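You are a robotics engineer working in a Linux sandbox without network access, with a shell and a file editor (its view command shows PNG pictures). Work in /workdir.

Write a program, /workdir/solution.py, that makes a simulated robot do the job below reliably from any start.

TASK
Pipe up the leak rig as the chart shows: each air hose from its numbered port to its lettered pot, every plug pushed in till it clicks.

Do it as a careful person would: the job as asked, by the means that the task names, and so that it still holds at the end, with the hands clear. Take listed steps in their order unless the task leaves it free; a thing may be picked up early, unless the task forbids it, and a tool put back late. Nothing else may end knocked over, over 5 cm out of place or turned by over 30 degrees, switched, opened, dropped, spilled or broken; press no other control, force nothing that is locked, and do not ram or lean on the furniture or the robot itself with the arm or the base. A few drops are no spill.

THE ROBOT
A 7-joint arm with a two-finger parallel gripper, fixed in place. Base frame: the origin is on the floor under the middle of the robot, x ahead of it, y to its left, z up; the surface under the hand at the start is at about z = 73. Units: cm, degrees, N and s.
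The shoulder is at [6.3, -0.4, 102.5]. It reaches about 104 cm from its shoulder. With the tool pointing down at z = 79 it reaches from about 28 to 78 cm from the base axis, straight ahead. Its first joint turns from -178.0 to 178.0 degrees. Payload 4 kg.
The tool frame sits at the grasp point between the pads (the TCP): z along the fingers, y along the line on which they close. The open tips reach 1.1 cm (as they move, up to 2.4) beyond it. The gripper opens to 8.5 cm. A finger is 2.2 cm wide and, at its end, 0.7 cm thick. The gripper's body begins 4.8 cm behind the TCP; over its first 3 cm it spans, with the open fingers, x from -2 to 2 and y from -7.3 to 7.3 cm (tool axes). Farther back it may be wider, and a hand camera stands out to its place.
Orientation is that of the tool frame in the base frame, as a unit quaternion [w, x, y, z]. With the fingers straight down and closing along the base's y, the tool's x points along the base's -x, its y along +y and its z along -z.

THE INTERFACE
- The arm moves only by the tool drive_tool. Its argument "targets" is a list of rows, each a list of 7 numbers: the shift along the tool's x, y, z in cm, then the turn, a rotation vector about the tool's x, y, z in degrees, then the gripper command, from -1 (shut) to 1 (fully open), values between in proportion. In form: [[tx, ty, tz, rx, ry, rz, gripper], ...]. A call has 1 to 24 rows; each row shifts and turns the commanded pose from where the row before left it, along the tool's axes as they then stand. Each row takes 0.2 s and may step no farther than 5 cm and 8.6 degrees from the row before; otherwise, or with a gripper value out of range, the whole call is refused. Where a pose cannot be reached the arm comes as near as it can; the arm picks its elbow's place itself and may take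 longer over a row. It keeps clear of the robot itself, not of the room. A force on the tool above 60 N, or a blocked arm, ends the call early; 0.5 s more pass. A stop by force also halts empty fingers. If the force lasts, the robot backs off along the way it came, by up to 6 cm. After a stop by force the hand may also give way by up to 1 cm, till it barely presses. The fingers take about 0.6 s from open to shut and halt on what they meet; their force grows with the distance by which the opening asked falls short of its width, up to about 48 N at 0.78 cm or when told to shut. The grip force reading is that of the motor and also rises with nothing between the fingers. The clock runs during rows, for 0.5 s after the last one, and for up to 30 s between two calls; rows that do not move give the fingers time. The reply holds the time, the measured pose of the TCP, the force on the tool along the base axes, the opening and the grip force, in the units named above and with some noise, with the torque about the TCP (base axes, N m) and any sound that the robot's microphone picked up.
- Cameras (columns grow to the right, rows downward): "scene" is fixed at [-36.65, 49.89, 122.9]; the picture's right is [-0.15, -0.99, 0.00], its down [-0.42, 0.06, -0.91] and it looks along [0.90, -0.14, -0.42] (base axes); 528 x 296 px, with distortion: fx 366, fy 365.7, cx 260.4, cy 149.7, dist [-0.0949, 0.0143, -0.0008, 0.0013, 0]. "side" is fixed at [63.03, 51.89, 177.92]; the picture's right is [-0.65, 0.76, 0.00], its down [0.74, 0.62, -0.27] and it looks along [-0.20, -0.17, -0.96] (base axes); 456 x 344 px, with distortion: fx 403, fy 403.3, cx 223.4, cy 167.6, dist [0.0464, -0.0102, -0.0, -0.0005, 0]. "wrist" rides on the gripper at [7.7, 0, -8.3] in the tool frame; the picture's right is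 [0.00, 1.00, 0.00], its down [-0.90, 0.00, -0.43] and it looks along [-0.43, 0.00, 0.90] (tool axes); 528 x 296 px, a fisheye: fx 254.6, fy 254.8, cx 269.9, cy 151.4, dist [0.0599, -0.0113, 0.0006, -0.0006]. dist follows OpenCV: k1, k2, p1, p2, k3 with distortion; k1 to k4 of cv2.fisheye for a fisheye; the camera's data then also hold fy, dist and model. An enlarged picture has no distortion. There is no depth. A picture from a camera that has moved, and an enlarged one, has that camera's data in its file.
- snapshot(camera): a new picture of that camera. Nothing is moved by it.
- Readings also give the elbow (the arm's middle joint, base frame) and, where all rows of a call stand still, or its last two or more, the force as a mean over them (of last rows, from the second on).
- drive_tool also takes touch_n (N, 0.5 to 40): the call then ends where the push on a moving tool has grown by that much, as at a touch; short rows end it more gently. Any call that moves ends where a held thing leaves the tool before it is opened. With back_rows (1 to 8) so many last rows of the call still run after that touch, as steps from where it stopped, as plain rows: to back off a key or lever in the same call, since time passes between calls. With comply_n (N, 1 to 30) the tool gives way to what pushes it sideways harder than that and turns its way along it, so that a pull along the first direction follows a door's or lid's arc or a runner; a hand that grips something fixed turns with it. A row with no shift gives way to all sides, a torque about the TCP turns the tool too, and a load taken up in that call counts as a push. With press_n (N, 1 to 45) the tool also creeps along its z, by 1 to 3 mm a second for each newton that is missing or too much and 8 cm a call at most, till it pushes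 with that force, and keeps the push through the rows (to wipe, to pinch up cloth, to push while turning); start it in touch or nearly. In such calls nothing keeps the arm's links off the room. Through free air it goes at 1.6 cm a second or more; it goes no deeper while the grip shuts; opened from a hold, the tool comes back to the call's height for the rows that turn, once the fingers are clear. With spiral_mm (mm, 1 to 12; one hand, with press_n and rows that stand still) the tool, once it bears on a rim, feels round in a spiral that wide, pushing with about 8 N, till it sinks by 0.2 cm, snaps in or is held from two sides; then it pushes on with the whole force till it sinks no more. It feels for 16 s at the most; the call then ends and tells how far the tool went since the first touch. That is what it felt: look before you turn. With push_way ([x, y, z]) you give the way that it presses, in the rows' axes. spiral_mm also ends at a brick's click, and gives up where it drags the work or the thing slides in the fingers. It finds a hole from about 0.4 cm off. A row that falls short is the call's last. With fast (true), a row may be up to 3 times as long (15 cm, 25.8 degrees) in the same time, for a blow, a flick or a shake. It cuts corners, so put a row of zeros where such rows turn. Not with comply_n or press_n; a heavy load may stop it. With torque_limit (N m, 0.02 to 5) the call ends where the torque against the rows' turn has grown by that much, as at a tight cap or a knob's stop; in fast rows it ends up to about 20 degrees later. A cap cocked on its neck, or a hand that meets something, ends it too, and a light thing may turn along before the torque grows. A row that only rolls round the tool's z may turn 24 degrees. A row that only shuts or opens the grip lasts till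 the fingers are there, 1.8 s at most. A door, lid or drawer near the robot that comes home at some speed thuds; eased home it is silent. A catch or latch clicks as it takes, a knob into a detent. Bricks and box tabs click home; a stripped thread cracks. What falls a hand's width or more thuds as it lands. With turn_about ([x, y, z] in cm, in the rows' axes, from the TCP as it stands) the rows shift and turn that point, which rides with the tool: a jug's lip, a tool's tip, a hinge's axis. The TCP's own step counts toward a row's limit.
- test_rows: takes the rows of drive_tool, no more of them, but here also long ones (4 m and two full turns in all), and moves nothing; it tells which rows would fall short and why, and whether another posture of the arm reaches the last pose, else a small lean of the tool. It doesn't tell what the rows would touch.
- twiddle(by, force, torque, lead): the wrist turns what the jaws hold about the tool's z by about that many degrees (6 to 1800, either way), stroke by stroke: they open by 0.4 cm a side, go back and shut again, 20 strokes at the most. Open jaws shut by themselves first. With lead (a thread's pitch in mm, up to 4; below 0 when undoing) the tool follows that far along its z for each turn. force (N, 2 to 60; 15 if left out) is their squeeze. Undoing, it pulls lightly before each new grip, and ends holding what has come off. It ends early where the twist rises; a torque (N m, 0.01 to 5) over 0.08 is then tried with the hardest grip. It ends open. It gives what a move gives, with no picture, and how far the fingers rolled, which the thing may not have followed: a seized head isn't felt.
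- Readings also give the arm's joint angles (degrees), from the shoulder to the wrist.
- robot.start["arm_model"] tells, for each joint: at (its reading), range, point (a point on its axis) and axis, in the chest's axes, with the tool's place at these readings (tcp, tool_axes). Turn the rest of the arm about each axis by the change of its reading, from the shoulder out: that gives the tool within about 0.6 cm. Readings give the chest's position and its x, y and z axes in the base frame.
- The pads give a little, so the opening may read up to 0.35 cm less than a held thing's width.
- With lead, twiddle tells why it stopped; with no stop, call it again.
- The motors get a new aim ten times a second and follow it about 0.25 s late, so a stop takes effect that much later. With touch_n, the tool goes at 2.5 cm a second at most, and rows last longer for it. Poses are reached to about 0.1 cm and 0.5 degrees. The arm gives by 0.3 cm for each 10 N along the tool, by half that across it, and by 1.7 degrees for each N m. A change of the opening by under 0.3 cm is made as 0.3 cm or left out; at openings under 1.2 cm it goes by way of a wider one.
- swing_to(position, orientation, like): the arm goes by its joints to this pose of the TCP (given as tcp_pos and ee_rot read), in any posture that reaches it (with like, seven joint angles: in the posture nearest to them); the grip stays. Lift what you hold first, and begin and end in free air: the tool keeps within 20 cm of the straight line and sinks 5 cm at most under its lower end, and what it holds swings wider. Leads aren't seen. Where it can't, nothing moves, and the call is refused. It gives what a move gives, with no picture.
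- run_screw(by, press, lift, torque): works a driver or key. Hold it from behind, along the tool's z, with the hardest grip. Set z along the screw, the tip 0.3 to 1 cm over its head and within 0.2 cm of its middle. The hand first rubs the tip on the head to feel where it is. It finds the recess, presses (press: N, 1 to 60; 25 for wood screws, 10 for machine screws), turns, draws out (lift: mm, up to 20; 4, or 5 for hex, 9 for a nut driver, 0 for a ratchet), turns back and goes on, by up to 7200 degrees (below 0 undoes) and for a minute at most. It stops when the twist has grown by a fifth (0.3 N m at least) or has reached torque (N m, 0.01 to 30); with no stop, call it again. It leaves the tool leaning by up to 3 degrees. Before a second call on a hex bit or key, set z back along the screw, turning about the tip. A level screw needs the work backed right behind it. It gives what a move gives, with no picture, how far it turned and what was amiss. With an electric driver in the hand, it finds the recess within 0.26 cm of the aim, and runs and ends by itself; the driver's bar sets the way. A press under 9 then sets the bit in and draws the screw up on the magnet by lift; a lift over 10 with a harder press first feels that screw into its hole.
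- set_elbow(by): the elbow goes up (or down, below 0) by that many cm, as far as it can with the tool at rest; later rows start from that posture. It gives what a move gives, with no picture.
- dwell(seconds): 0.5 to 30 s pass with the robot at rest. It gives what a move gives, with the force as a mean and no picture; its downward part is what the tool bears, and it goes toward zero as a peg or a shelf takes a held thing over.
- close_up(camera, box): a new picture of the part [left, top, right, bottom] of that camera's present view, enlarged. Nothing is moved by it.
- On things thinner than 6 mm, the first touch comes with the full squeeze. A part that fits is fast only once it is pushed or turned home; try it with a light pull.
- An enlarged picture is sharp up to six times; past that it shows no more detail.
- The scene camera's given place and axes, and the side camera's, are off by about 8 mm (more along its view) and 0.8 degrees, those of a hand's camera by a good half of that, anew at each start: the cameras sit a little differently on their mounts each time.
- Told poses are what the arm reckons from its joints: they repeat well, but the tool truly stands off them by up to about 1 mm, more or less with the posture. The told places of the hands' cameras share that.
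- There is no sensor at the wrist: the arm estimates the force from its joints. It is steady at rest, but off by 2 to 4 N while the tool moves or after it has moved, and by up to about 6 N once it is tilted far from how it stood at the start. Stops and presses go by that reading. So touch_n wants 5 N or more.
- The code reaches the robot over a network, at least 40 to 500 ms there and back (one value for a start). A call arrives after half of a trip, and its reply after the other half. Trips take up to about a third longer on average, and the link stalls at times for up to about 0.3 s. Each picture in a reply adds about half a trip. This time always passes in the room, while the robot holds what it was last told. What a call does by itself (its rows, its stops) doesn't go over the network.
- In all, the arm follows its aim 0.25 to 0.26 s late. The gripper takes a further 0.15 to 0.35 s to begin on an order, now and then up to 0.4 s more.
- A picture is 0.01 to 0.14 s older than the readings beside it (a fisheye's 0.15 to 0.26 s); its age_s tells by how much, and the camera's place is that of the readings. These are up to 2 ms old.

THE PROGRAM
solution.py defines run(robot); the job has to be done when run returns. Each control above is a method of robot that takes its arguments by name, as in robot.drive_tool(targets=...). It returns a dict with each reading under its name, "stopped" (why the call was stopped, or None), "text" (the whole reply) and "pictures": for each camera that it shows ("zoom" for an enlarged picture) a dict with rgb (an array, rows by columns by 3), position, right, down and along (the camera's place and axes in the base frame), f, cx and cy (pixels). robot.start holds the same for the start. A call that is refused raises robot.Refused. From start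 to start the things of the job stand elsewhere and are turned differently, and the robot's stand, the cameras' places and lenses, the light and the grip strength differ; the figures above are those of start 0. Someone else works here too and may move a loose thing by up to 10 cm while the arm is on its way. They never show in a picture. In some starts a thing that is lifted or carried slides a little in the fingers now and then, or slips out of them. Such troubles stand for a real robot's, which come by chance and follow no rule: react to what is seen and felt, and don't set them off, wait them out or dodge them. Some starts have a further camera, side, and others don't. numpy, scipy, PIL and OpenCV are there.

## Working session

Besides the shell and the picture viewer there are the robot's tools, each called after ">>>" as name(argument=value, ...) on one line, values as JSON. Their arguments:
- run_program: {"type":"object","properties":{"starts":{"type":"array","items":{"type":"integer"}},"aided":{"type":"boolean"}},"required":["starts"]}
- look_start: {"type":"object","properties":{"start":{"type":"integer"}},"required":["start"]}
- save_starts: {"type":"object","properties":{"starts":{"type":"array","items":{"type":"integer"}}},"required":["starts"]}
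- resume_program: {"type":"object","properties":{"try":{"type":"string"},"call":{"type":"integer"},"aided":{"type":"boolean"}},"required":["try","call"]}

Start 0 reads:
time: 0.0
tcp_pos: [44.85, 30.7, 107.16]
ee_rot: [0.0, 0.0, 1.0, 0.0]
force: [0.0, 0.0, 0.0]
ft_torque: [0.0, 0.0, 0.0]
grip_width: 8.52
finger_force: 0.1
joint angles: [33.2, 25.9, -8.6, 68.5, 3.8, 85.8, 138.9]
elbow: [21.61, 9.61, 140.39]
chest position: [0.0, -0.0, 102.49]
chest axes: [[1.0, 0.0002, 0.0], [-0.0002, 1.0, 0.0], [0.0, 0.0, 1.0]]
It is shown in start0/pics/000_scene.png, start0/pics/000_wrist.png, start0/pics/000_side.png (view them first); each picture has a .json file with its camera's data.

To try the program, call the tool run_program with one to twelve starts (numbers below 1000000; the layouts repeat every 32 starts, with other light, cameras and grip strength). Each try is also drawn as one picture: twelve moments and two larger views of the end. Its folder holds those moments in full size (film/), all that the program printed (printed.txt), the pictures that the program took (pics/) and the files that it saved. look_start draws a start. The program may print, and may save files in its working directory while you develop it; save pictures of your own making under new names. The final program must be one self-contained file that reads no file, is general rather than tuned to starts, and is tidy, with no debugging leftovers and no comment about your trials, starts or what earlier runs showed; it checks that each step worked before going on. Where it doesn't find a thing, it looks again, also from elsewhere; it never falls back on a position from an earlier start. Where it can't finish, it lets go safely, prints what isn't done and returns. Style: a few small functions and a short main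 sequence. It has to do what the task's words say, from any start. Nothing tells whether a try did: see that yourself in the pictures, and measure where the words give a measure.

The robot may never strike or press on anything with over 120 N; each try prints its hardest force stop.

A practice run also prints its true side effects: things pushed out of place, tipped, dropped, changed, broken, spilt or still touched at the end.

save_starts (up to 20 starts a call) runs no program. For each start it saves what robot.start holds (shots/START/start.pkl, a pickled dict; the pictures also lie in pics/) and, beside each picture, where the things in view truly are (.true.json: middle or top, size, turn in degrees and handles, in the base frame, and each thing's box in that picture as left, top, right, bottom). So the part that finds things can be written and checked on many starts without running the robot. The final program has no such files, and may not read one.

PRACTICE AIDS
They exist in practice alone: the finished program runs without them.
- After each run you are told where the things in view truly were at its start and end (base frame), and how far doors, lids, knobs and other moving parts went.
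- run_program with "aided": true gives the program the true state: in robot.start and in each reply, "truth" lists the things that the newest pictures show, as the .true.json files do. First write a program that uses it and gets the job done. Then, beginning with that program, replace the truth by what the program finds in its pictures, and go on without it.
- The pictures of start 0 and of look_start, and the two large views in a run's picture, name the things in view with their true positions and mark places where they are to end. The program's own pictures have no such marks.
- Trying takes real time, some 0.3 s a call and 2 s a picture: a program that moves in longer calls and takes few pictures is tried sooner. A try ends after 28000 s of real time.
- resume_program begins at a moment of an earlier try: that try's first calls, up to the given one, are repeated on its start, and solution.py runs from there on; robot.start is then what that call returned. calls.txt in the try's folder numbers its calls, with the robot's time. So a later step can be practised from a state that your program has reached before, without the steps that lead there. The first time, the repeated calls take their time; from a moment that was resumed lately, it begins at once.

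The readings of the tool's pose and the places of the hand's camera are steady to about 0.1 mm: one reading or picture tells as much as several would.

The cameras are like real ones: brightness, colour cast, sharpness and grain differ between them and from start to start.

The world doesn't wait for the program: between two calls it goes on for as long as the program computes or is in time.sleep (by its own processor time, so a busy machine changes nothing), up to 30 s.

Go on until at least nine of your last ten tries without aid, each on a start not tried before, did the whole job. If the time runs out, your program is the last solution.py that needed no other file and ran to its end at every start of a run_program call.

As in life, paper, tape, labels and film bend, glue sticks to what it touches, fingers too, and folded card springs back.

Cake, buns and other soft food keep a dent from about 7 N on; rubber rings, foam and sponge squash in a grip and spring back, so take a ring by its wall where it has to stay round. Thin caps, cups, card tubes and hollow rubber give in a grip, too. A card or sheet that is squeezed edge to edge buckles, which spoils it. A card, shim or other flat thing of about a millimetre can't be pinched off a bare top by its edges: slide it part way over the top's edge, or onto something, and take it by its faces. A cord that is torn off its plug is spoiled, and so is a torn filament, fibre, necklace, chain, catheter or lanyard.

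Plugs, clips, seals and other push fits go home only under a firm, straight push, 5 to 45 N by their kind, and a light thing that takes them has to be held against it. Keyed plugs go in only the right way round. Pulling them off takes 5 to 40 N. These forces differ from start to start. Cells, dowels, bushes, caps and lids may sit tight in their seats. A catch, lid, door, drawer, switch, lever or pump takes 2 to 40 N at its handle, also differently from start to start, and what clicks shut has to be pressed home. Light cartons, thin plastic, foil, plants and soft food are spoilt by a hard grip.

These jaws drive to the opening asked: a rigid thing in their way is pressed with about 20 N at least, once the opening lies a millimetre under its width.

```bash
cd /workdir; ls -laR . | head -50; cat start0/pics/*.json; nproc; python3 -c "import cv2,scipy,numpy;print(cv2.__version__,scipy.__version__,numpy.__version__)"; pip list 2>/dev/null
```

```text
.:
total 16
drwxr-xr-x  4 agent agent 4096 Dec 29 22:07 .
drwxr-xr-x 22 root  root  4096 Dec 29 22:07 ..
drwxr-xr-x  2 agent agent 4096 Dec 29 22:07 pics
drwxr-xr-x  3 agent agent 4096 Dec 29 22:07 start0

./pics:
total 8
drwxr-xr-x 2 agent agent 4096 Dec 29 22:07 .
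drwxr-xr-x 4 agent agent 4096 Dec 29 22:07 ..

./start0:
total 12
drwxr-xr-x 3 agent agent 4096 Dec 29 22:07 .
drwxr-xr-x 4 agent agent 4096 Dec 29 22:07 ..
drwxr-xr-x 2 agent agent 4096 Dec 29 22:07 pics

./start0/pics:
total 756
drwxr-xr-x 2 agent agent   4096 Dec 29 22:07 .
drwxr-xr-x 3 agent agent   4096 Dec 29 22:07 ..
-rw-r--r-- 1 agent agent    275 Jan  1  1970 000_scene.json
-rw-r--r-- 1 agent agent 255926 Jan  1  1970 000_scene.png
-rw-r--r-- 1 agent agent    272 Jan  1  1970 000_side.json
-rw-r--r-- 1 agent agent 262107 Jan  1  1970 000_side.png
-rw-r--r-- 1 agent agent    270 Jan  1  1970 000_wrist.json
-rw-r--r-- 1 agent agent 232952 Jan  1  1970 000_wrist.png
{"position": [-36.65, 49.89, 122.9], "right": [-0.1497, -0.9887, 0.0], "down": [-0.4161, 0.063, -0.9071], "along": [0.8969, -0.1358, -0.4208], "f": 366.0, "cx": 260.4, "cy": 149.7, "fy": 365.7, "dist": [-0.0949, 0.0143, -0.0008, 0.0013, 0], "model": "radial", "age_s": 0.099}{"position": [63.03, 51.89, 177.92], "right": [-0.645, 0.7641, 0.0], "down": [0.7363, 0.6216, -0.2673], "along": [-0.2043, -0.1725, -0.9636], "f": 403.0, "cx": 223.4, "cy": 167.6, "fy": 403.3, "dist": [0.0464, -0.0102, -0.0, -0.0005, 0], "model": "radial", "age_s": 0.093}{"position": [37.11, 30.63, 115.54], "right": [-0.0011, 1.0, -0.0001], "down": [0.9022, 0.001, 0.4314], "along": [0.4314, 0.0004, -0.9022], "f": 254.6, "cx": 269.9, "cy": 151.4, "fy": 254.8, "dist": [0.0599, -0.0113, 0.0006, -0.0006], "model": "fisheye", "age_s": 0.226}2
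4.12.0 1.16.1 2.3.5
```

View /workdir/start0/pics/000_scene.png

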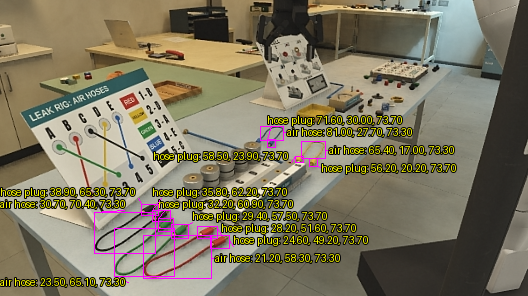

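View /workdir/start0/pics/000_wrist.png

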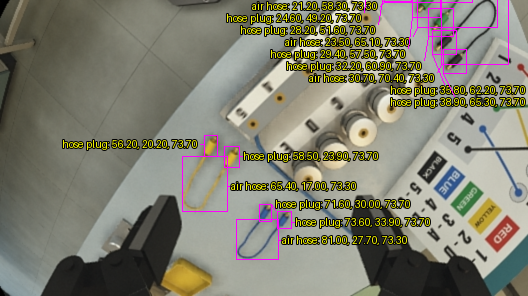

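View /workdir/start0/pics/000_side.png

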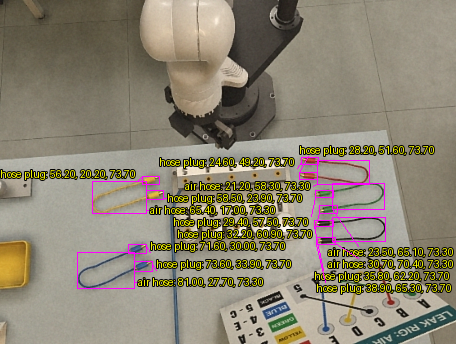

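>>> save_starts(starts=[0,1,2,3,4,5,6,7,8,9,10,11,12,13,14,15,16,17,18,19])

```text
shots/0: start.pkl, pics/000_scene.true.json, pics/000_wrist.true.json, pics/000_side.true.json
shots/1: start.pkl, pics/000_scene.true.json, pics/000_wrist.true.json, pics/000_side.true.json
shots/2: start.pkl, pics/000_scene.true.json, pics/000_wrist.true.json, pics/000_side.true.json
shots/3: start.pkl, pics/000_scene.true.json, pics/000_wrist.true.json, pics/000_side.true.json
shots/4: start.pkl, pics/000_scene.true.json, pics/000_wrist.true.json, pics/000_side.true.json
shots/5: start.pkl, pics/000_scene.true.json, pics/000_wrist.true.json, pics/000_side.true.json
shots/6: start.pkl, pics/000_scene.true.json, pics/000_wrist.true.json, pics/000_side.true.json
shots/7: start.pkl, pics/000_scene.true.json, pics/000_wrist.true.json, pics/000_side.true.json
shots/8: start.pkl, pics/000_scene.true.json, pics/000_wrist.true.json, pics/000_side.true.json
shots/9: start.pkl, pics/000_scene.true.json, pics/000_wrist.true.json, pics/000_side.true.json
shots/10: start.pkl, pics/000_scene.true.json, pics/000_wrist.true.json, pics/000_side.true.json
shots/11: start.pkl, pics/000_scene.true.json, pics/000_wrist.true.json, pics/000_side.true.json
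shots/12: start.pkl, pics/000_scene.true.json, pics/000_wrist.true.json, pics/000_side.true.json
shots/13: start.pkl, pics/000_scene.true.json, pics/000_wrist.true.json, pics/000_side.true.json
shots/14: start.pkl, pics/000_scene.true.json, pics/000_wrist.true.json, pics/000_side.true.json
shots/15: start.pkl, pics/000_scene.true.json, pics/000_wrist.true.json, pics/000_side.true.json
shots/16: start.pkl, pics/000_scene.true.json, pics/000_wrist.true.json, pics/000_side.true.json
shots/17: start.pkl, pics/000_scene.true.json, pics/000_wrist.true.json, pics/000_side.true.json
shots/18: start.pkl, pics/000_scene.true.json, pics/000_wrist.true.json, pics/000_side.true.json
shots/19: start.pkl, pics/000_scene.true.json, pics/000_wrist.true.json, pics/000_side.true.json
```

>>> save_starts(starts=[20,21,22,23,24,25,26,27,28,29,30,31])

```text
shots/20: start.pkl, pics/000_scene.true.json, pics/000_wrist.true.json, pics/000_side.true.json
shots/21: start.pkl, pics/000_scene.true.json, pics/000_wrist.true.json, pics/000_side.true.json
shots/22: start.pkl, pics/000_scene.true.json, pics/000_wrist.true.json, pics/000_side.true.json
shots/23: start.pkl, pics/000_scene.true.json, pics/000_wrist.true.json, pics/000_side.true.json
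shots/24: start.pkl, pics/000_scene.true.json, pics/000_wrist.true.json, pics/000_side.true.json
shots/25: start.pkl, pics/000_scene.true.json, pics/000_wrist.true.json, pics/000_side.true.json
shots/26: start.pkl, pics/000_scene.true.json, pics/000_wrist.true.json, pics/000_side.true.json
shots/27: start.pkl, pics/000_scene.true.json, pics/000_wrist.true.json, pics/000_side.true.json
shots/28: start.pkl, pics/000_scene.true.json, pics/000_wrist.true.json, pics/000_side.true.json
shots/29: start.pkl, pics/000_scene.true.json, pics/000_wrist.true.json, pics/000_side.true.json
shots/30: start.pkl, pics/000_scene.true.json, pics/000_wrist.true.json, pics/000_side.true.json
shots/31: start.pkl, pics/000_scene.true.json, pics/000_wrist.true.json, pics/000_side.true.json
```

```bash
cd /workdir; ls -R shots/0; cat shots/0/pics/000_side.true.json; echo; python3 -c "
import pickle
d=pickle.load(open('shots/0/start.pkl','rb'))
for k,v in d.items():
    if k!='pictures': print(k,':',v)
    else:
        for c,p in v.items(): print(c,{a:(b if a!='rgb' else b.shape) for a,b in p.items()})
"
```

```text
shots/0:
pics
start.pkl

shots/0/pics:
000_scene.json
000_scene.png
000_scene.true.json
000_side.json
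000_side.png
000_side.true.json
000_wrist.json
000_wrist.png
000_wrist.true.json
{"time_s": 0.0, "things": [{"name": "air hose", "centre": [21.2, 58.3, 73.3], "corners": [[27.0, 53.4, 73.7], [19.9, 63.9, 73.2], [16.7, 62.1, 73.2], [23.4, 51.0, 73.7]], "top_z": 73.7, "box": [317, 160, 369, 184]}, {"name": "hose plug", "centre": [24.6, 49.2, 73.7], "size": [1.5, 1.5, 4.6], "yaw": 48.0, "tilt": 90, "foot_top_z": [73.0, 74.5], "box": [301, 157, 318, 164]}, {"name": "hose plug", "centre": [28.2, 51.6, 73.7], "size": [1.5, 1.5, 4.6], "yaw": 57.0, "tilt": 90, "foot_top_z": [73.0, 74.5], "box": [299, 172, 317, 179]}, {"name": "air hose", "centre": [65.4, 17.0, 73.3], "corners": [[69.9, 12.6, 73.2], [71.4, 15.5, 73.2], [60.4, 22.7, 73.7], [58.0, 19.0, 73.7]], "top_z": 73.7, "box": [92, 181, 146, 213]}, {"name": "hose plug", "centre": [56.2, 20.2, 73.7], "size": [1.5, 1.5, 4.6], "yaw": -134.0, "tilt": 90, "foot_top_z": [73.0, 74.5], "box": [142, 176, 159, 184]}, {"name": "hose plug", "centre": [58.5, 23.9, 73.7], "size": [1.5, 1.5, 4.6], "yaw": 91.0, "tilt": 90, "foot_top_z": [73.0, 74.5], "box": [146, 190, 163, 199]}, {"name": "air hose", "centre": [23.5, 65.1, 73.3], "corners": [[27.7, 58.9, 73.7], [30.5, 62.3, 73.7], [19.7, 69.7, 73.2], [18.1, 67.5, 73.2]], "top_z": 73.7, "box": [332, 183, 384, 209]}, {"name": "hose plug", "centre": [29.4, 57.5, 73.7], "size": [1.5, 1.5, 4.6], "yaw": 83.0, "tilt": 90, "foot_top_z": [73.0, 74.5], "box": [315, 190, 333, 197]}, {"name": "hose plug", "centre": [32.2, 60.9, 73.7], "size": [1.5, 1.5, 4.6], "yaw": -158.0, "tilt": 90, "foot_top_z": [73.0, 74.5], "box": [319, 205, 337, 213]}, {"name": "air hose", "centre": [81.0, 27.7, 73.3], "corners": [[85.5, 23.3, 73.2], [86.7, 26.1, 73.2], [75.5, 32.9, 73.7], [73.5, 29.0, 73.7]], "top_z": 73.7, "box":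 [77, 252, 134, 288]}, {"name": "hose plug", "centre": [71.6, 30.0, 73.7], "size": [1.5, 1.5, 4.6], "yaw": -169.0, "tilt": 90, "foot_top_z": [73.0, 74.5], "box": [128, 244, 146, 253]}, {"name": "hose plug", "centre": [73.6, 33.9, 73.7], "size": [1.5, 1.5, 4.6], "yaw": 75.0, "tilt": 90, "foot_top_z": [73.0, 74.5], "box": [134, 261, 152, 271]}, {"name": "air hose", "centre": [30.7, 70.4, 73.3], "corners": [[34.3, 63.7, 73.7], [37.4, 66.8, 73.7], [27.4, 75.2, 73.2], [25.6, 73.3, 73.2]], "top_z": 73.7, "box": [332, 217, 385, 241]}, {"name": "hose plug", "centre": [35.8, 62.2, 73.7], "size": [1.5, 1.5, 4.6], "yaw": 83.0, "tilt": 90, "foot_top_z": [73.0, 74.5], "box": [314, 220, 333, 226]}, {"name": "hose plug", "centre": [38.9, 65.3, 73.7], "size": [1.5, 1.5, 4.6], "yaw": 162.0, "tilt": 90, "foot_top_z": [73.0, 74.5], "box": [316, 237, 335, 244]}]}
stopped : None
text : time: 0.0
tcp_pos: [44.85, 30.7, 107.16]
ee_rot: [0.0, 0.0, 1.0, 0.0]
force: [0.0, 0.0, 0.0]
ft_torque: [0.0, 0.0, 0.0]
grip_width: 8.52
finger_force: 0.1
joint angles: [33.2, 25.9, -8.6, 68.5, 3.8, 85.8, 138.9]
elbow: [21.61, 9.61, 140.39]
chest position: [0.0, -0.0, 102.49]
chest axes: [[1.0, 0.0002, 0.0], [-0.0002, 1.0, 0.0], [0.0, 0.0, 1.0]]
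time : 0.0
tcp_pos : [44.85, 30.7, 107.16]
ee_rot : [0.0, 0.0, 1.0, 0.0]
force : [0.0, 0.0, 0.0]
ft_torque : [0.0, 0.0, 0.0]
grip_width : 8.52
finger_force : 0.1
joint angles : [33.2, 25.9, -8.6, 68.5, 3.8, 85.8, 138.9]
elbow : [21.61, 9.61, 140.39]
chest position : [0.0, -0.0, 102.49]
chest axes : [[1.0, 0.0002, 0.0], [-0.0002, 1.0, 0.0], [0.0, 0.0, 1.0]]
scene {'position': array([-36.65,  49.89, 122.9 ]), 'right': array([-0.1497, -0.9887,  0.    ]), 'down': array([-0.4161,  0.063 , -0.9071]), 'along': array([ 0.8969, -0.1358, -0.4208]), 'f': 366.0, 'cx': 260.4, 'cy': 149.7, 'fy': 365.7, 'dist': array([-0.0949,  0.0143, -0.0008,  0.0013,  0.    ]), 'model': 'radial', 'age_s': 0.099, 'rgb': (296, 528, 3)}
wrist {'position': array([ 37.11,  30.63, 115.54]), 'right': array([-1.1e-03,  1.0e+00, -1.0e-04]), 'down': array([0.9022, 0.001 , 0.4314]), 'along': array([ 4.314e-01,  4.000e-04, -9.022e-01]), 'f': 254.6, 'cx': 269.9, 'cy': 151.4, 'fy': 254.8, 'dist': array([ 0.0599, -0.0113,  0.0006, -0.0006]), 'model': 'fisheye', 'age_s': 0.226, 'rgb': (296, 528, 3)}
side {'position': array([ 63.03,  51.89, 177.92]), 'right': array([-0.645 ,  0.7641,  0.    ]), 'down': array([ 0.7363,  0.6216, -0.2673]), 'along': array([-0.2043, -0.1725, -0.9636]), 'f': 403.0, 'cx': 223.4, 'cy': 167.6, 'fy': 403.3, 'dist': array([ 0.0464, -0.0102, -0.    , -0.0005,  0.    ]), 'model': 'radial', 'age_s': 0.093, 'rgb': (344, 456, 3)}
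arm_model : {'at': [33.16, 25.95, -8.55, 68.46, 3.77, 85.83, 138.88], 'range': [[-175.0, 175.0], [-126.0, 126.0], [-175.0, 175.0], [2.0, 145.0], [-175.0, 175.0], [-117.0, 117.0], [-175.0, 175.0]], 'point': [[6.0, 0.0, -12.84], [6.29, -0.45, 0.0], [14.35, 4.05, 18.92], [21.64, 9.57, 37.88], [36.88, 23.72, 36.41], [44.83, 30.68, 35.65], [44.82, 30.7, 18.9]], 'axis': [[0.0, 0.0, 1.0], [-0.547, 0.8371, 0.0], [-0.3663, -0.2393, -0.8992], [-0.6528, 0.7547, 0.065], [-0.7512, -0.6561, 0.0722], [-0.6578, 0.7532, -0.0005], [-0.0006, 0.0001, 1.0]], 'slides': [False, False, False, False, False, False, False], 'tcp': [44.83, 30.7, 4.7], 'tool_axes': [[-1.0, -0.0002, -0.0006], [-0.0002, 1.0, -0.0001], [0.0006, -0.0001, -1.0]]}
```

```bash
cd /workdir; mkdir -p v; cat > mont.py <<'E'
import pickle,cv2,numpy as np,sys
def load(s): return pickle.load(open(f'shots/{s}/start.pkl','rb'))
if __name__=='__main__':
    for s in range(32):
        d=load(s); print(s,d['tcp_pos'],d['ee_rot'],d['joint angles'],d['chest position'],list(d['pictures']),[p['rgb'].shape for p in d['pictures'].values()], d['pictures']['scene']['position'])
    for c in ['scene','wrist','side']:
        ims=[cv2.resize(load(0)['pictures'][c]['rgb'][...,::-1],None,fx=3,fy=3,interpolation=cv2.INTER_CUBIC)]
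        cv2.imwrite(f'v/{c}0.png',ims[0])
E
python3 mont.py
```

```text
0 [44.85, 30.7, 107.16] [0.0, 0.0, 1.0, 0.0] [33.2, 25.9, -8.6, 68.5, 3.8, 85.8, 138.9] [0.0, -0.0, 102.49] ['scene', 'wrist', 'side'] [(296, 528, 3), (296, 528, 3), (344, 456, 3)] [-36.65  49.89 122.9 ]
1 [13.73, 43.88, 100.19] [0.0, -0.001, 1.0, 0.0] [80.2, 20.8, 0.6, 89.0, -0.2, 70.2, 100.5] [-0.01, 0.02, 102.5] ['scene', 'wrist', 'side'] [(296, 528, 3), (296, 528, 3), (344, 456, 3)] [ 41.83 -49.   138.45]
2 [26.77, 37.4, 101.91] [0.0, 0.0, 1.0, 0.0] [59.6, 17.8, -1.6, 90.1, 0.5, 72.0, 118.7] [0.01, -0.01, 102.47] ['scene', 'wrist', 'side'] [(296, 528, 3), (296, 528, 3), (344, 456, 3)] [ 52.45 -55.24 114.67]
3 [51.59, 17.03, 109.17] [0.0, 0.0, 1.0, 0.0] [-1.2, 28.8, -39.1, 66.1, 17.7, 90.7, 146.0] [-0.01, -0.01, 102.48] ['scene', 'wrist', 'side'] [(296, 528, 3), (296, 528, 3), (344, 456, 3)] [-28.46  48.36 134.3 ]
4 [45.82, 3.63, 105.15] [0.0, 0.0, 1.0, 0.0] [-38.1, 23.8, -63.1, 89.2, 21.4, 80.2, 153.4] [0.02, 0.0, 102.46] ['scene', 'wrist', 'side'] [(296, 528, 3), (296, 528, 3), (344, 456, 3)] [-25.77  29.8  153.62]
5 [35.45, 29.49, 106.9] [0.0, 0.0, 1.0, 0.0] [42.6, 14.8, -3.0, 84.9, 0.8, 80.2, 134.4] [0.01, -0.01, 102.48] ['scene', 'wrist', 'side'] [(296, 528, 3), (296, 528, 3), (344, 456, 3)] [-44.27  23.49 106.8 ]
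6 [44.83, 30.74, 106.51] [0.001, 0.0, 1.0, 0.0] [34.3, 25.9, -6.7, 69.6, 3.0, 84.6, 139.5] [-0.0, -0.01, 102.48] ['scene', 'wrist', 'side'] [(296, 528, 3), (296, 528, 3), (344, 456, 3)] [ 40.08 -48.19 108.26]
7 [9.2, 36.51, 108.17] [0.0, -0.002, 1.0, 0.001] [84.1, 7.6, -0.7, 91.6, 0.1, 80.7, 95.3] [-0.02, 0.01, 102.48] ['scene', 'wrist', 'side'] [(296, 528, 3), (296, 528, 3), (344, 456, 3)] [ 78.98 -70.03 201.73]
8 [38.68, 24.82, 101.4] [0.0, 0.0, 1.0, 0.0] [22.9, 17.0, -18.6, 93.4, 5.7, 70.5, 137.3] [-0.0, 0.01, 102.5] ['scene', 'wrist', 'side'] [(296, 528, 3), (296, 528, 3), (344, 456, 3)] [-58.75  66.13 163.51]
9 [21.9, 40.89, 105.34] [0.0, 0.0, 1.0, 0.0] [67.7, 18.1, -1.2, 83.3, 0.4, 78.7, 111.0] [0.01, 0.0, 102.48] ['scene', 'wrist', 'side'] [(296, 528, 3), (296, 528, 3), (344, 456, 3)] [ 41.04 -41.9  112.74]
10 [37.71, 28.98, 102.87] [0.0, 0.0, 1.0, 0.001] [36.1, 18.0, -8.3, 88.3, 2.6, 73.9, 135.3] [-0.01, 0.0, 102.49] ['scene', 'wrist', 'side'] [(296, 528, 3), (296, 528, 3), (344, 456, 3)] [ 49.21 -44.21 110.37]
11 [32.41, 32.48, 106.39] [0.0, 0.001, 1.0, 0.0] [48.6, 15.2, -2.7, 85.4, 0.7, 79.5, 128.5] [0.0, 0.01, 102.48] ['scene', 'wrist', 'side'] [(296, 528, 3), (296, 528, 3), (344, 456, 3)] [-37.69  28.26 118.08]
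12 [45.29, 7.78, 107.55] [-0.001, 0.0, 1.0, 0.0] [-33.1, 23.9, -65.8, 85.4, 21.8, 84.7, 147.1] [-0.0, 0.02, 102.47] ['scene', 'wrist', 'side'] [(296, 528, 3), (296, 528, 3), (344, 456, 3)] [-39.52  80.36 107.65]
13 [14.21, 43.72, 100.47] [0.0, 0.0, 1.0, 0.0] [78.0, 20.7, -1.7, 88.7, 0.6, 70.6, 100.2] [-0.01, -0.0, 102.49] ['scene', 'wrist', 'side'] [(296, 528, 3), (296, 528, 3), (344, 456, 3)] [-48.15  54.28 111.86]
14 [30.23, 30.6, 100.03] [0.0, 0.0, 1.0, 0.0] [46.5, 14.1, -6.3, 99.1, 1.7, 66.9, 126.8] [0.01, 0.02, 102.48] ['scene', 'wrist', 'side'] [(296, 528, 3), (296, 528, 3), (344, 456, 3)] [ 41.43 -42.8  105.29]
15 [-1.42, 45.16, 105.66] [0.001, 0.0, 1.0, 0.0] [93.7, 20.9, -8.3, 78.8, 3.1, 80.4, 78.1] [-0.0, 0.02, 102.46] ['scene', 'wrist', 'side'] [(296, 528, 3), (296, 528, 3), (344, 456, 3)] [-47.75  33.48 113.1 ]
16 [0.84, 37.62, 106.34] [0.0, 0.0, 1.0, 0.0] [97.3, 9.9, -0.4, 92.3, 0.1, 77.8, 82.3] [-0.0, -0.01, 102.47] ['scene', 'wrist', 'side'] [(296, 528, 3), (296, 528, 3), (344, 456, 3)] [ 42.71 -42.89 115.37]
17 [7.38, 43.49, 101.1] [0.0, -0.001, 1.0, 0.0] [86.7, 19.1, -1.8, 89.8, 0.6, 71.1, 91.5] [-0.01, -0.01, 102.47] ['scene', 'wrist', 'side'] [(296, 528, 3), (296, 528, 3), (344, 456, 3)] [ 43.31 -54.25 180.61]
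18 [-5.82, 45.62, 101.87] [0.0, 0.0, 1.0, 0.0] [94.0, 24.6, -16.0, 81.2, 6.8, 75.1, 69.6] [0.01, 0.0, 102.47] ['scene', 'wrist', 'side'] [(296, 528, 3), (296, 528, 3), (344, 456, 3)] [-52.24  53.03 120.97]
19 [10.93, 44.66, 101.53] [0.001, -0.001, 1.0, 0.001] [83.9, 20.6, 0.5, 86.7, -0.1, 72.5, 96.6] [0.01, 0.01, 102.48] ['scene', 'wrist', 'side'] [(296, 528, 3), (296, 528, 3), (344, 456, 3)] [-42.04  66.85 110.23]
20 [45.41, 7.08, 103.43] [0.0, 0.0, 1.0, 0.0] [-33.6, 25.4, -64.3, 91.5, 23.2, 78.0, 146.5] [-0.02, 0.01, 102.48] ['scene', 'wrist', 'side'] [(296, 528, 3), (296, 528, 3), (344, 456, 3)] [-16.7   58.26 154.69]
21 [54.16, 5.17, 100.74] [0.0, -0.001, 1.0, 0.0] [-24.3, 35.3, -53.8, 79.2, 28.3, 79.5, 150.6] [0.02, 0.0, 102.47] ['scene', 'wrist', 'side'] [(296, 528, 3), (296, 528, 3), (344, 456, 3)] [-35.87  68.16 107.32]
22 [32.27, 29.31, 99.98] [0.0, 0.0, 1.0, 0.0] [42.5, 14.6, -6.9, 98.5, 1.9, 67.0, 130.1] [-0.0, 0.0, 102.48] ['scene', 'wrist', 'side'] [(296, 528, 3), (296, 528, 3), (344, 456, 3)] [-22.52  74.26 145.45]
23 [45.41, 7.06, 109.23] [0.0, 0.0, 1.0, 0.0] [-33.3, 22.8, -64.6, 82.8, 20.5, 87.2, 149.6] [-0.01, 0.02, 102.48] ['scene', 'wrist', 'side'] [(296, 528, 3), (296, 528, 3), (344, 456, 3)] [-50.77  50.25 169.15]
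24 [35.28, 29.48, 103.34] [0.0, 0.0, 1.0, -0.001] [42.5, 15.8, -3.3, 90.3, 0.9, 74.0, 134.1] [0.0, 0.0, 102.47] ['scene', 'wrist', 'side'] [(296, 528, 3), (296, 528, 3), (344, 456, 3)] [ 32.29 -41.31 115.47]
25 [5.98, 47.65, 100.24] [0.0, -0.001, 1.0, 0.0] [89.8, 24.9, -0.1, 82.6, 0.0, 72.5, 90.2] [-0.01, -0.01, 102.48] ['scene', 'wrist', 'side'] [(296, 528, 3), (296, 528, 3), (344, 456, 3)] [ 50.7  -54.81 108.94]
26 [44.44, 4.46, 108.0] [0.0, 0.0, 1.0, 0.0] [-43.5, 26.7, -77.1, 87.0, 26.0, 86.9, 146.4] [-0.01, -0.01, 102.49] ['scene', 'wrist', 'side'] [(296, 528, 3), (296, 528, 3), (344, 456, 3)] [ 71.31 -35.55 133.03]
27 [9.24, 45.01, 102.16] [0.0, -0.002, 1.0, -0.001] [83.3, 20.9, -3.5, 85.1, 1.3, 74.0, 93.2] [0.02, -0.0, 102.47] ['scene', 'wrist', 'side'] [(296, 528, 3), (296, 528, 3), (344, 456, 3)] [ 30.94  -9.65 163.92]
28 [47.75, 25.96, 101.79] [0.001, -0.002, 1.0, 0.0] [22.0, 27.3, -15.8, 77.2, 7.4, 76.4, 142.3] [-0.01, -0.0, 102.47] ['scene', 'wrist', 'side'] [(296, 528, 3), (296, 528, 3), (344, 456, 3)] [-47.94  53.29 105.06]
29 [15.85, 43.17, 101.72] [0.0, 0.0, 1.0, 0.0] [74.4, 19.9, -3.5, 87.5, 1.3, 72.6, 101.9] [0.03, -0.01, 102.5] ['scene', 'wrist', 'side'] [(296, 528, 3), (296, 528, 3), (344, 456, 3)] [-38.9   49.5  111.68]
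30 [22.03, 40.33, 105.0] [-0.001, 0.001, 1.0, 0.0] [65.7, 17.6, -3.3, 84.6, 0.9, 77.8, 110.9] [-0.02, 0.0, 102.47] ['scene', 'wrist', 'side'] [(296, 528, 3), (296, 528, 3), (344, 456, 3)] [-29.15  77.94 106.9 ]
31 [54.38, 5.94, 101.39] [0.001, 0.001, 1.0, 0.0] [-23.7, 36.0, -55.5, 77.7, 29.4, 81.1, 149.1] [0.01, -0.01, 102.48] ['scene', 'wrist', 'side'] [(296, 528, 3), (296, 528, 3), (344, 456, 3)] [-15.36  55.26 164.24]
```

View /workdir/v/scene0.png

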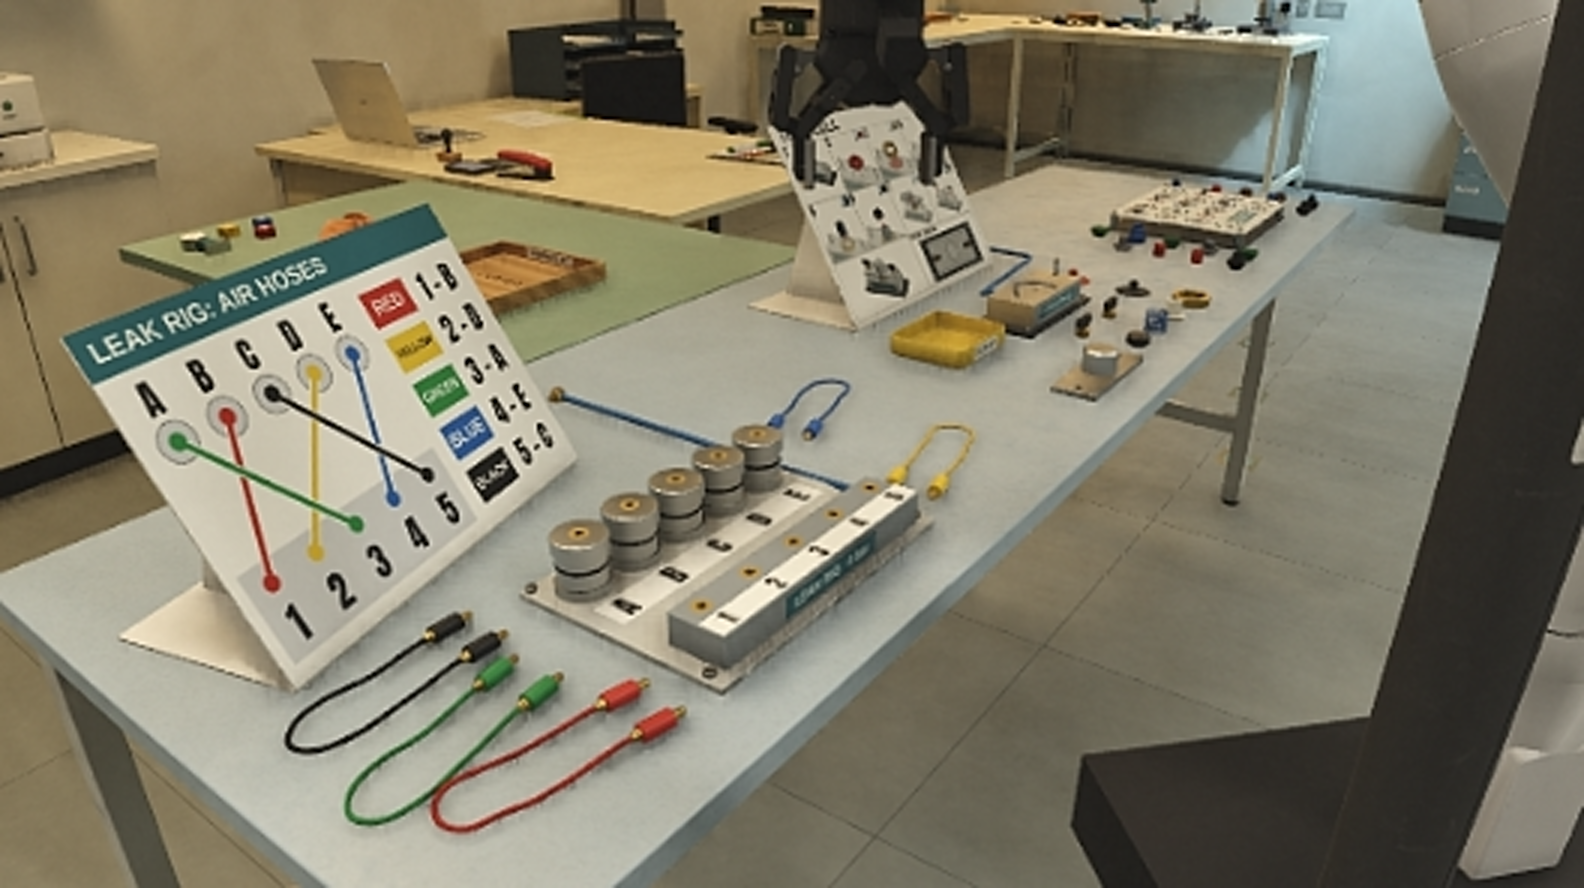

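View /workdir/v/wrist0.png

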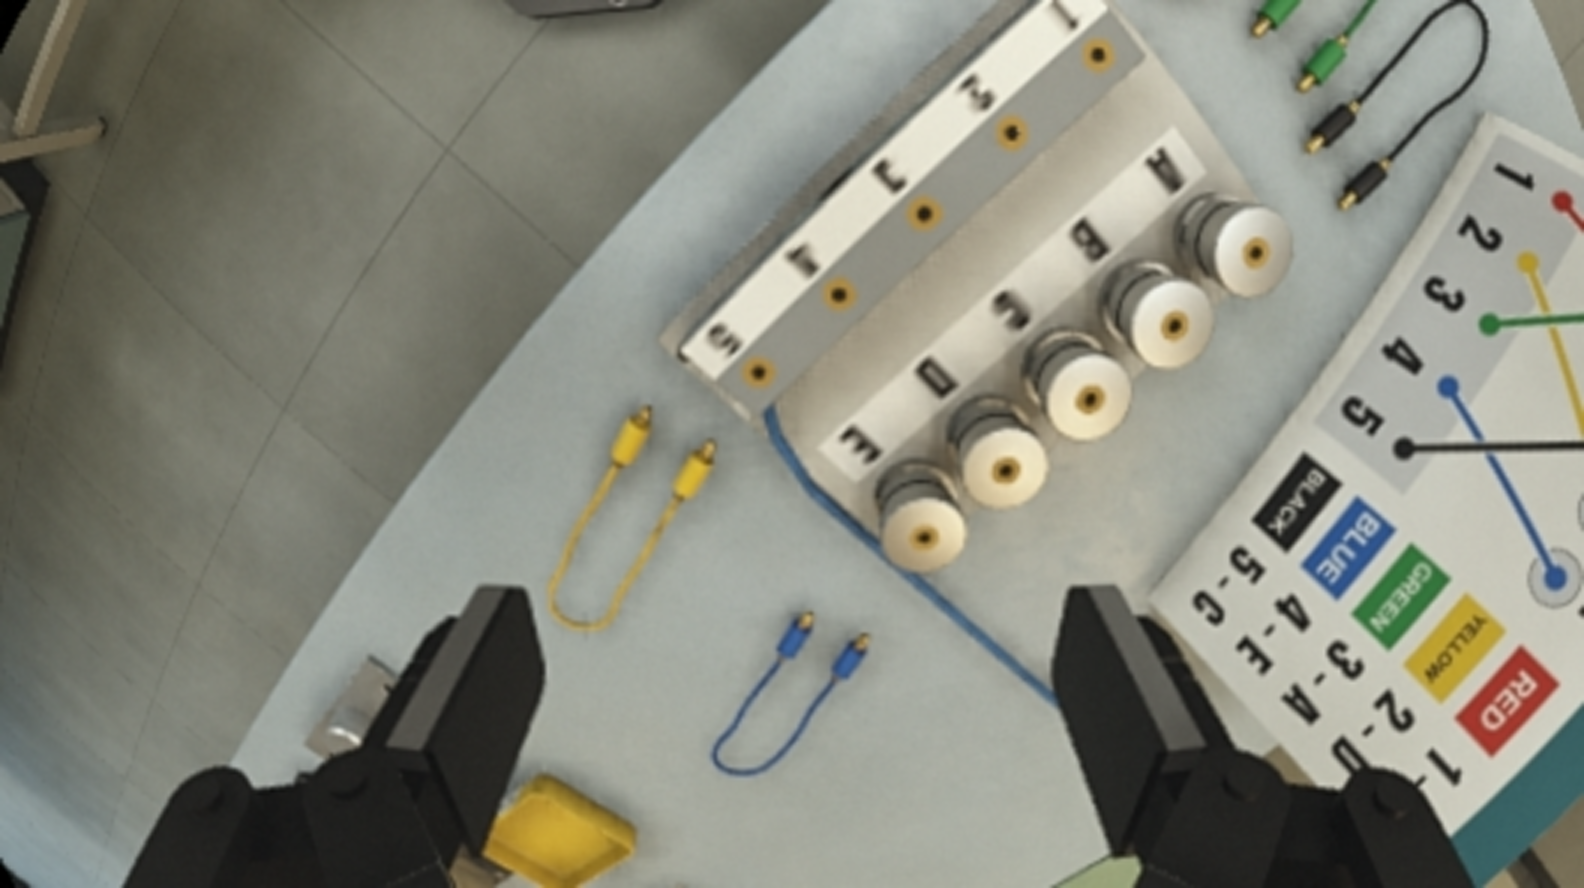

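View /workdir/v/side0.png

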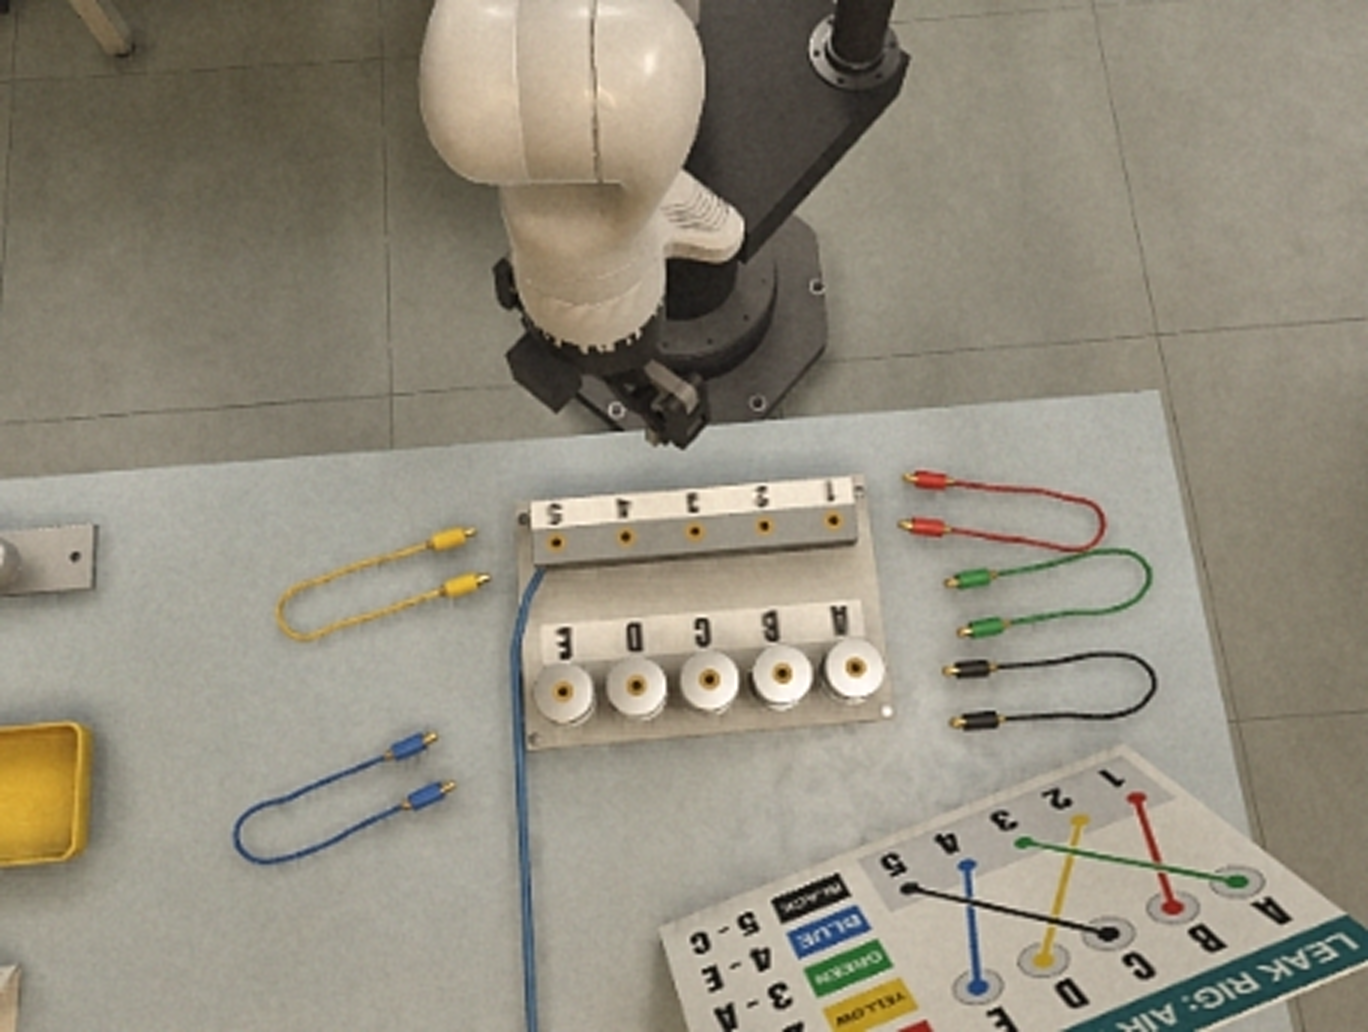

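```bash
cd /workdir; cat > m2.py <<'E'
from mont import *
for c in ['side','wrist','scene']:
  for k in range(0,32,12):
    ims=[]
    for s in range(k,k+12):
        im=load(s%32)['pictures'][c]['rgb'][...,::-1].copy()
        cv2.putText(im,str(s),(5,20),0,.7,(255,0,255),2); ims.append(im)
    n=4 if c=='side' else 3
    cv2.imwrite(f'v/m_{c}{k}.png',np.vstack([np.hstack(ims[i:i+n]) for i in range(0,12,n)]))
E
python3 m2.py
```

```text
(no output)
```

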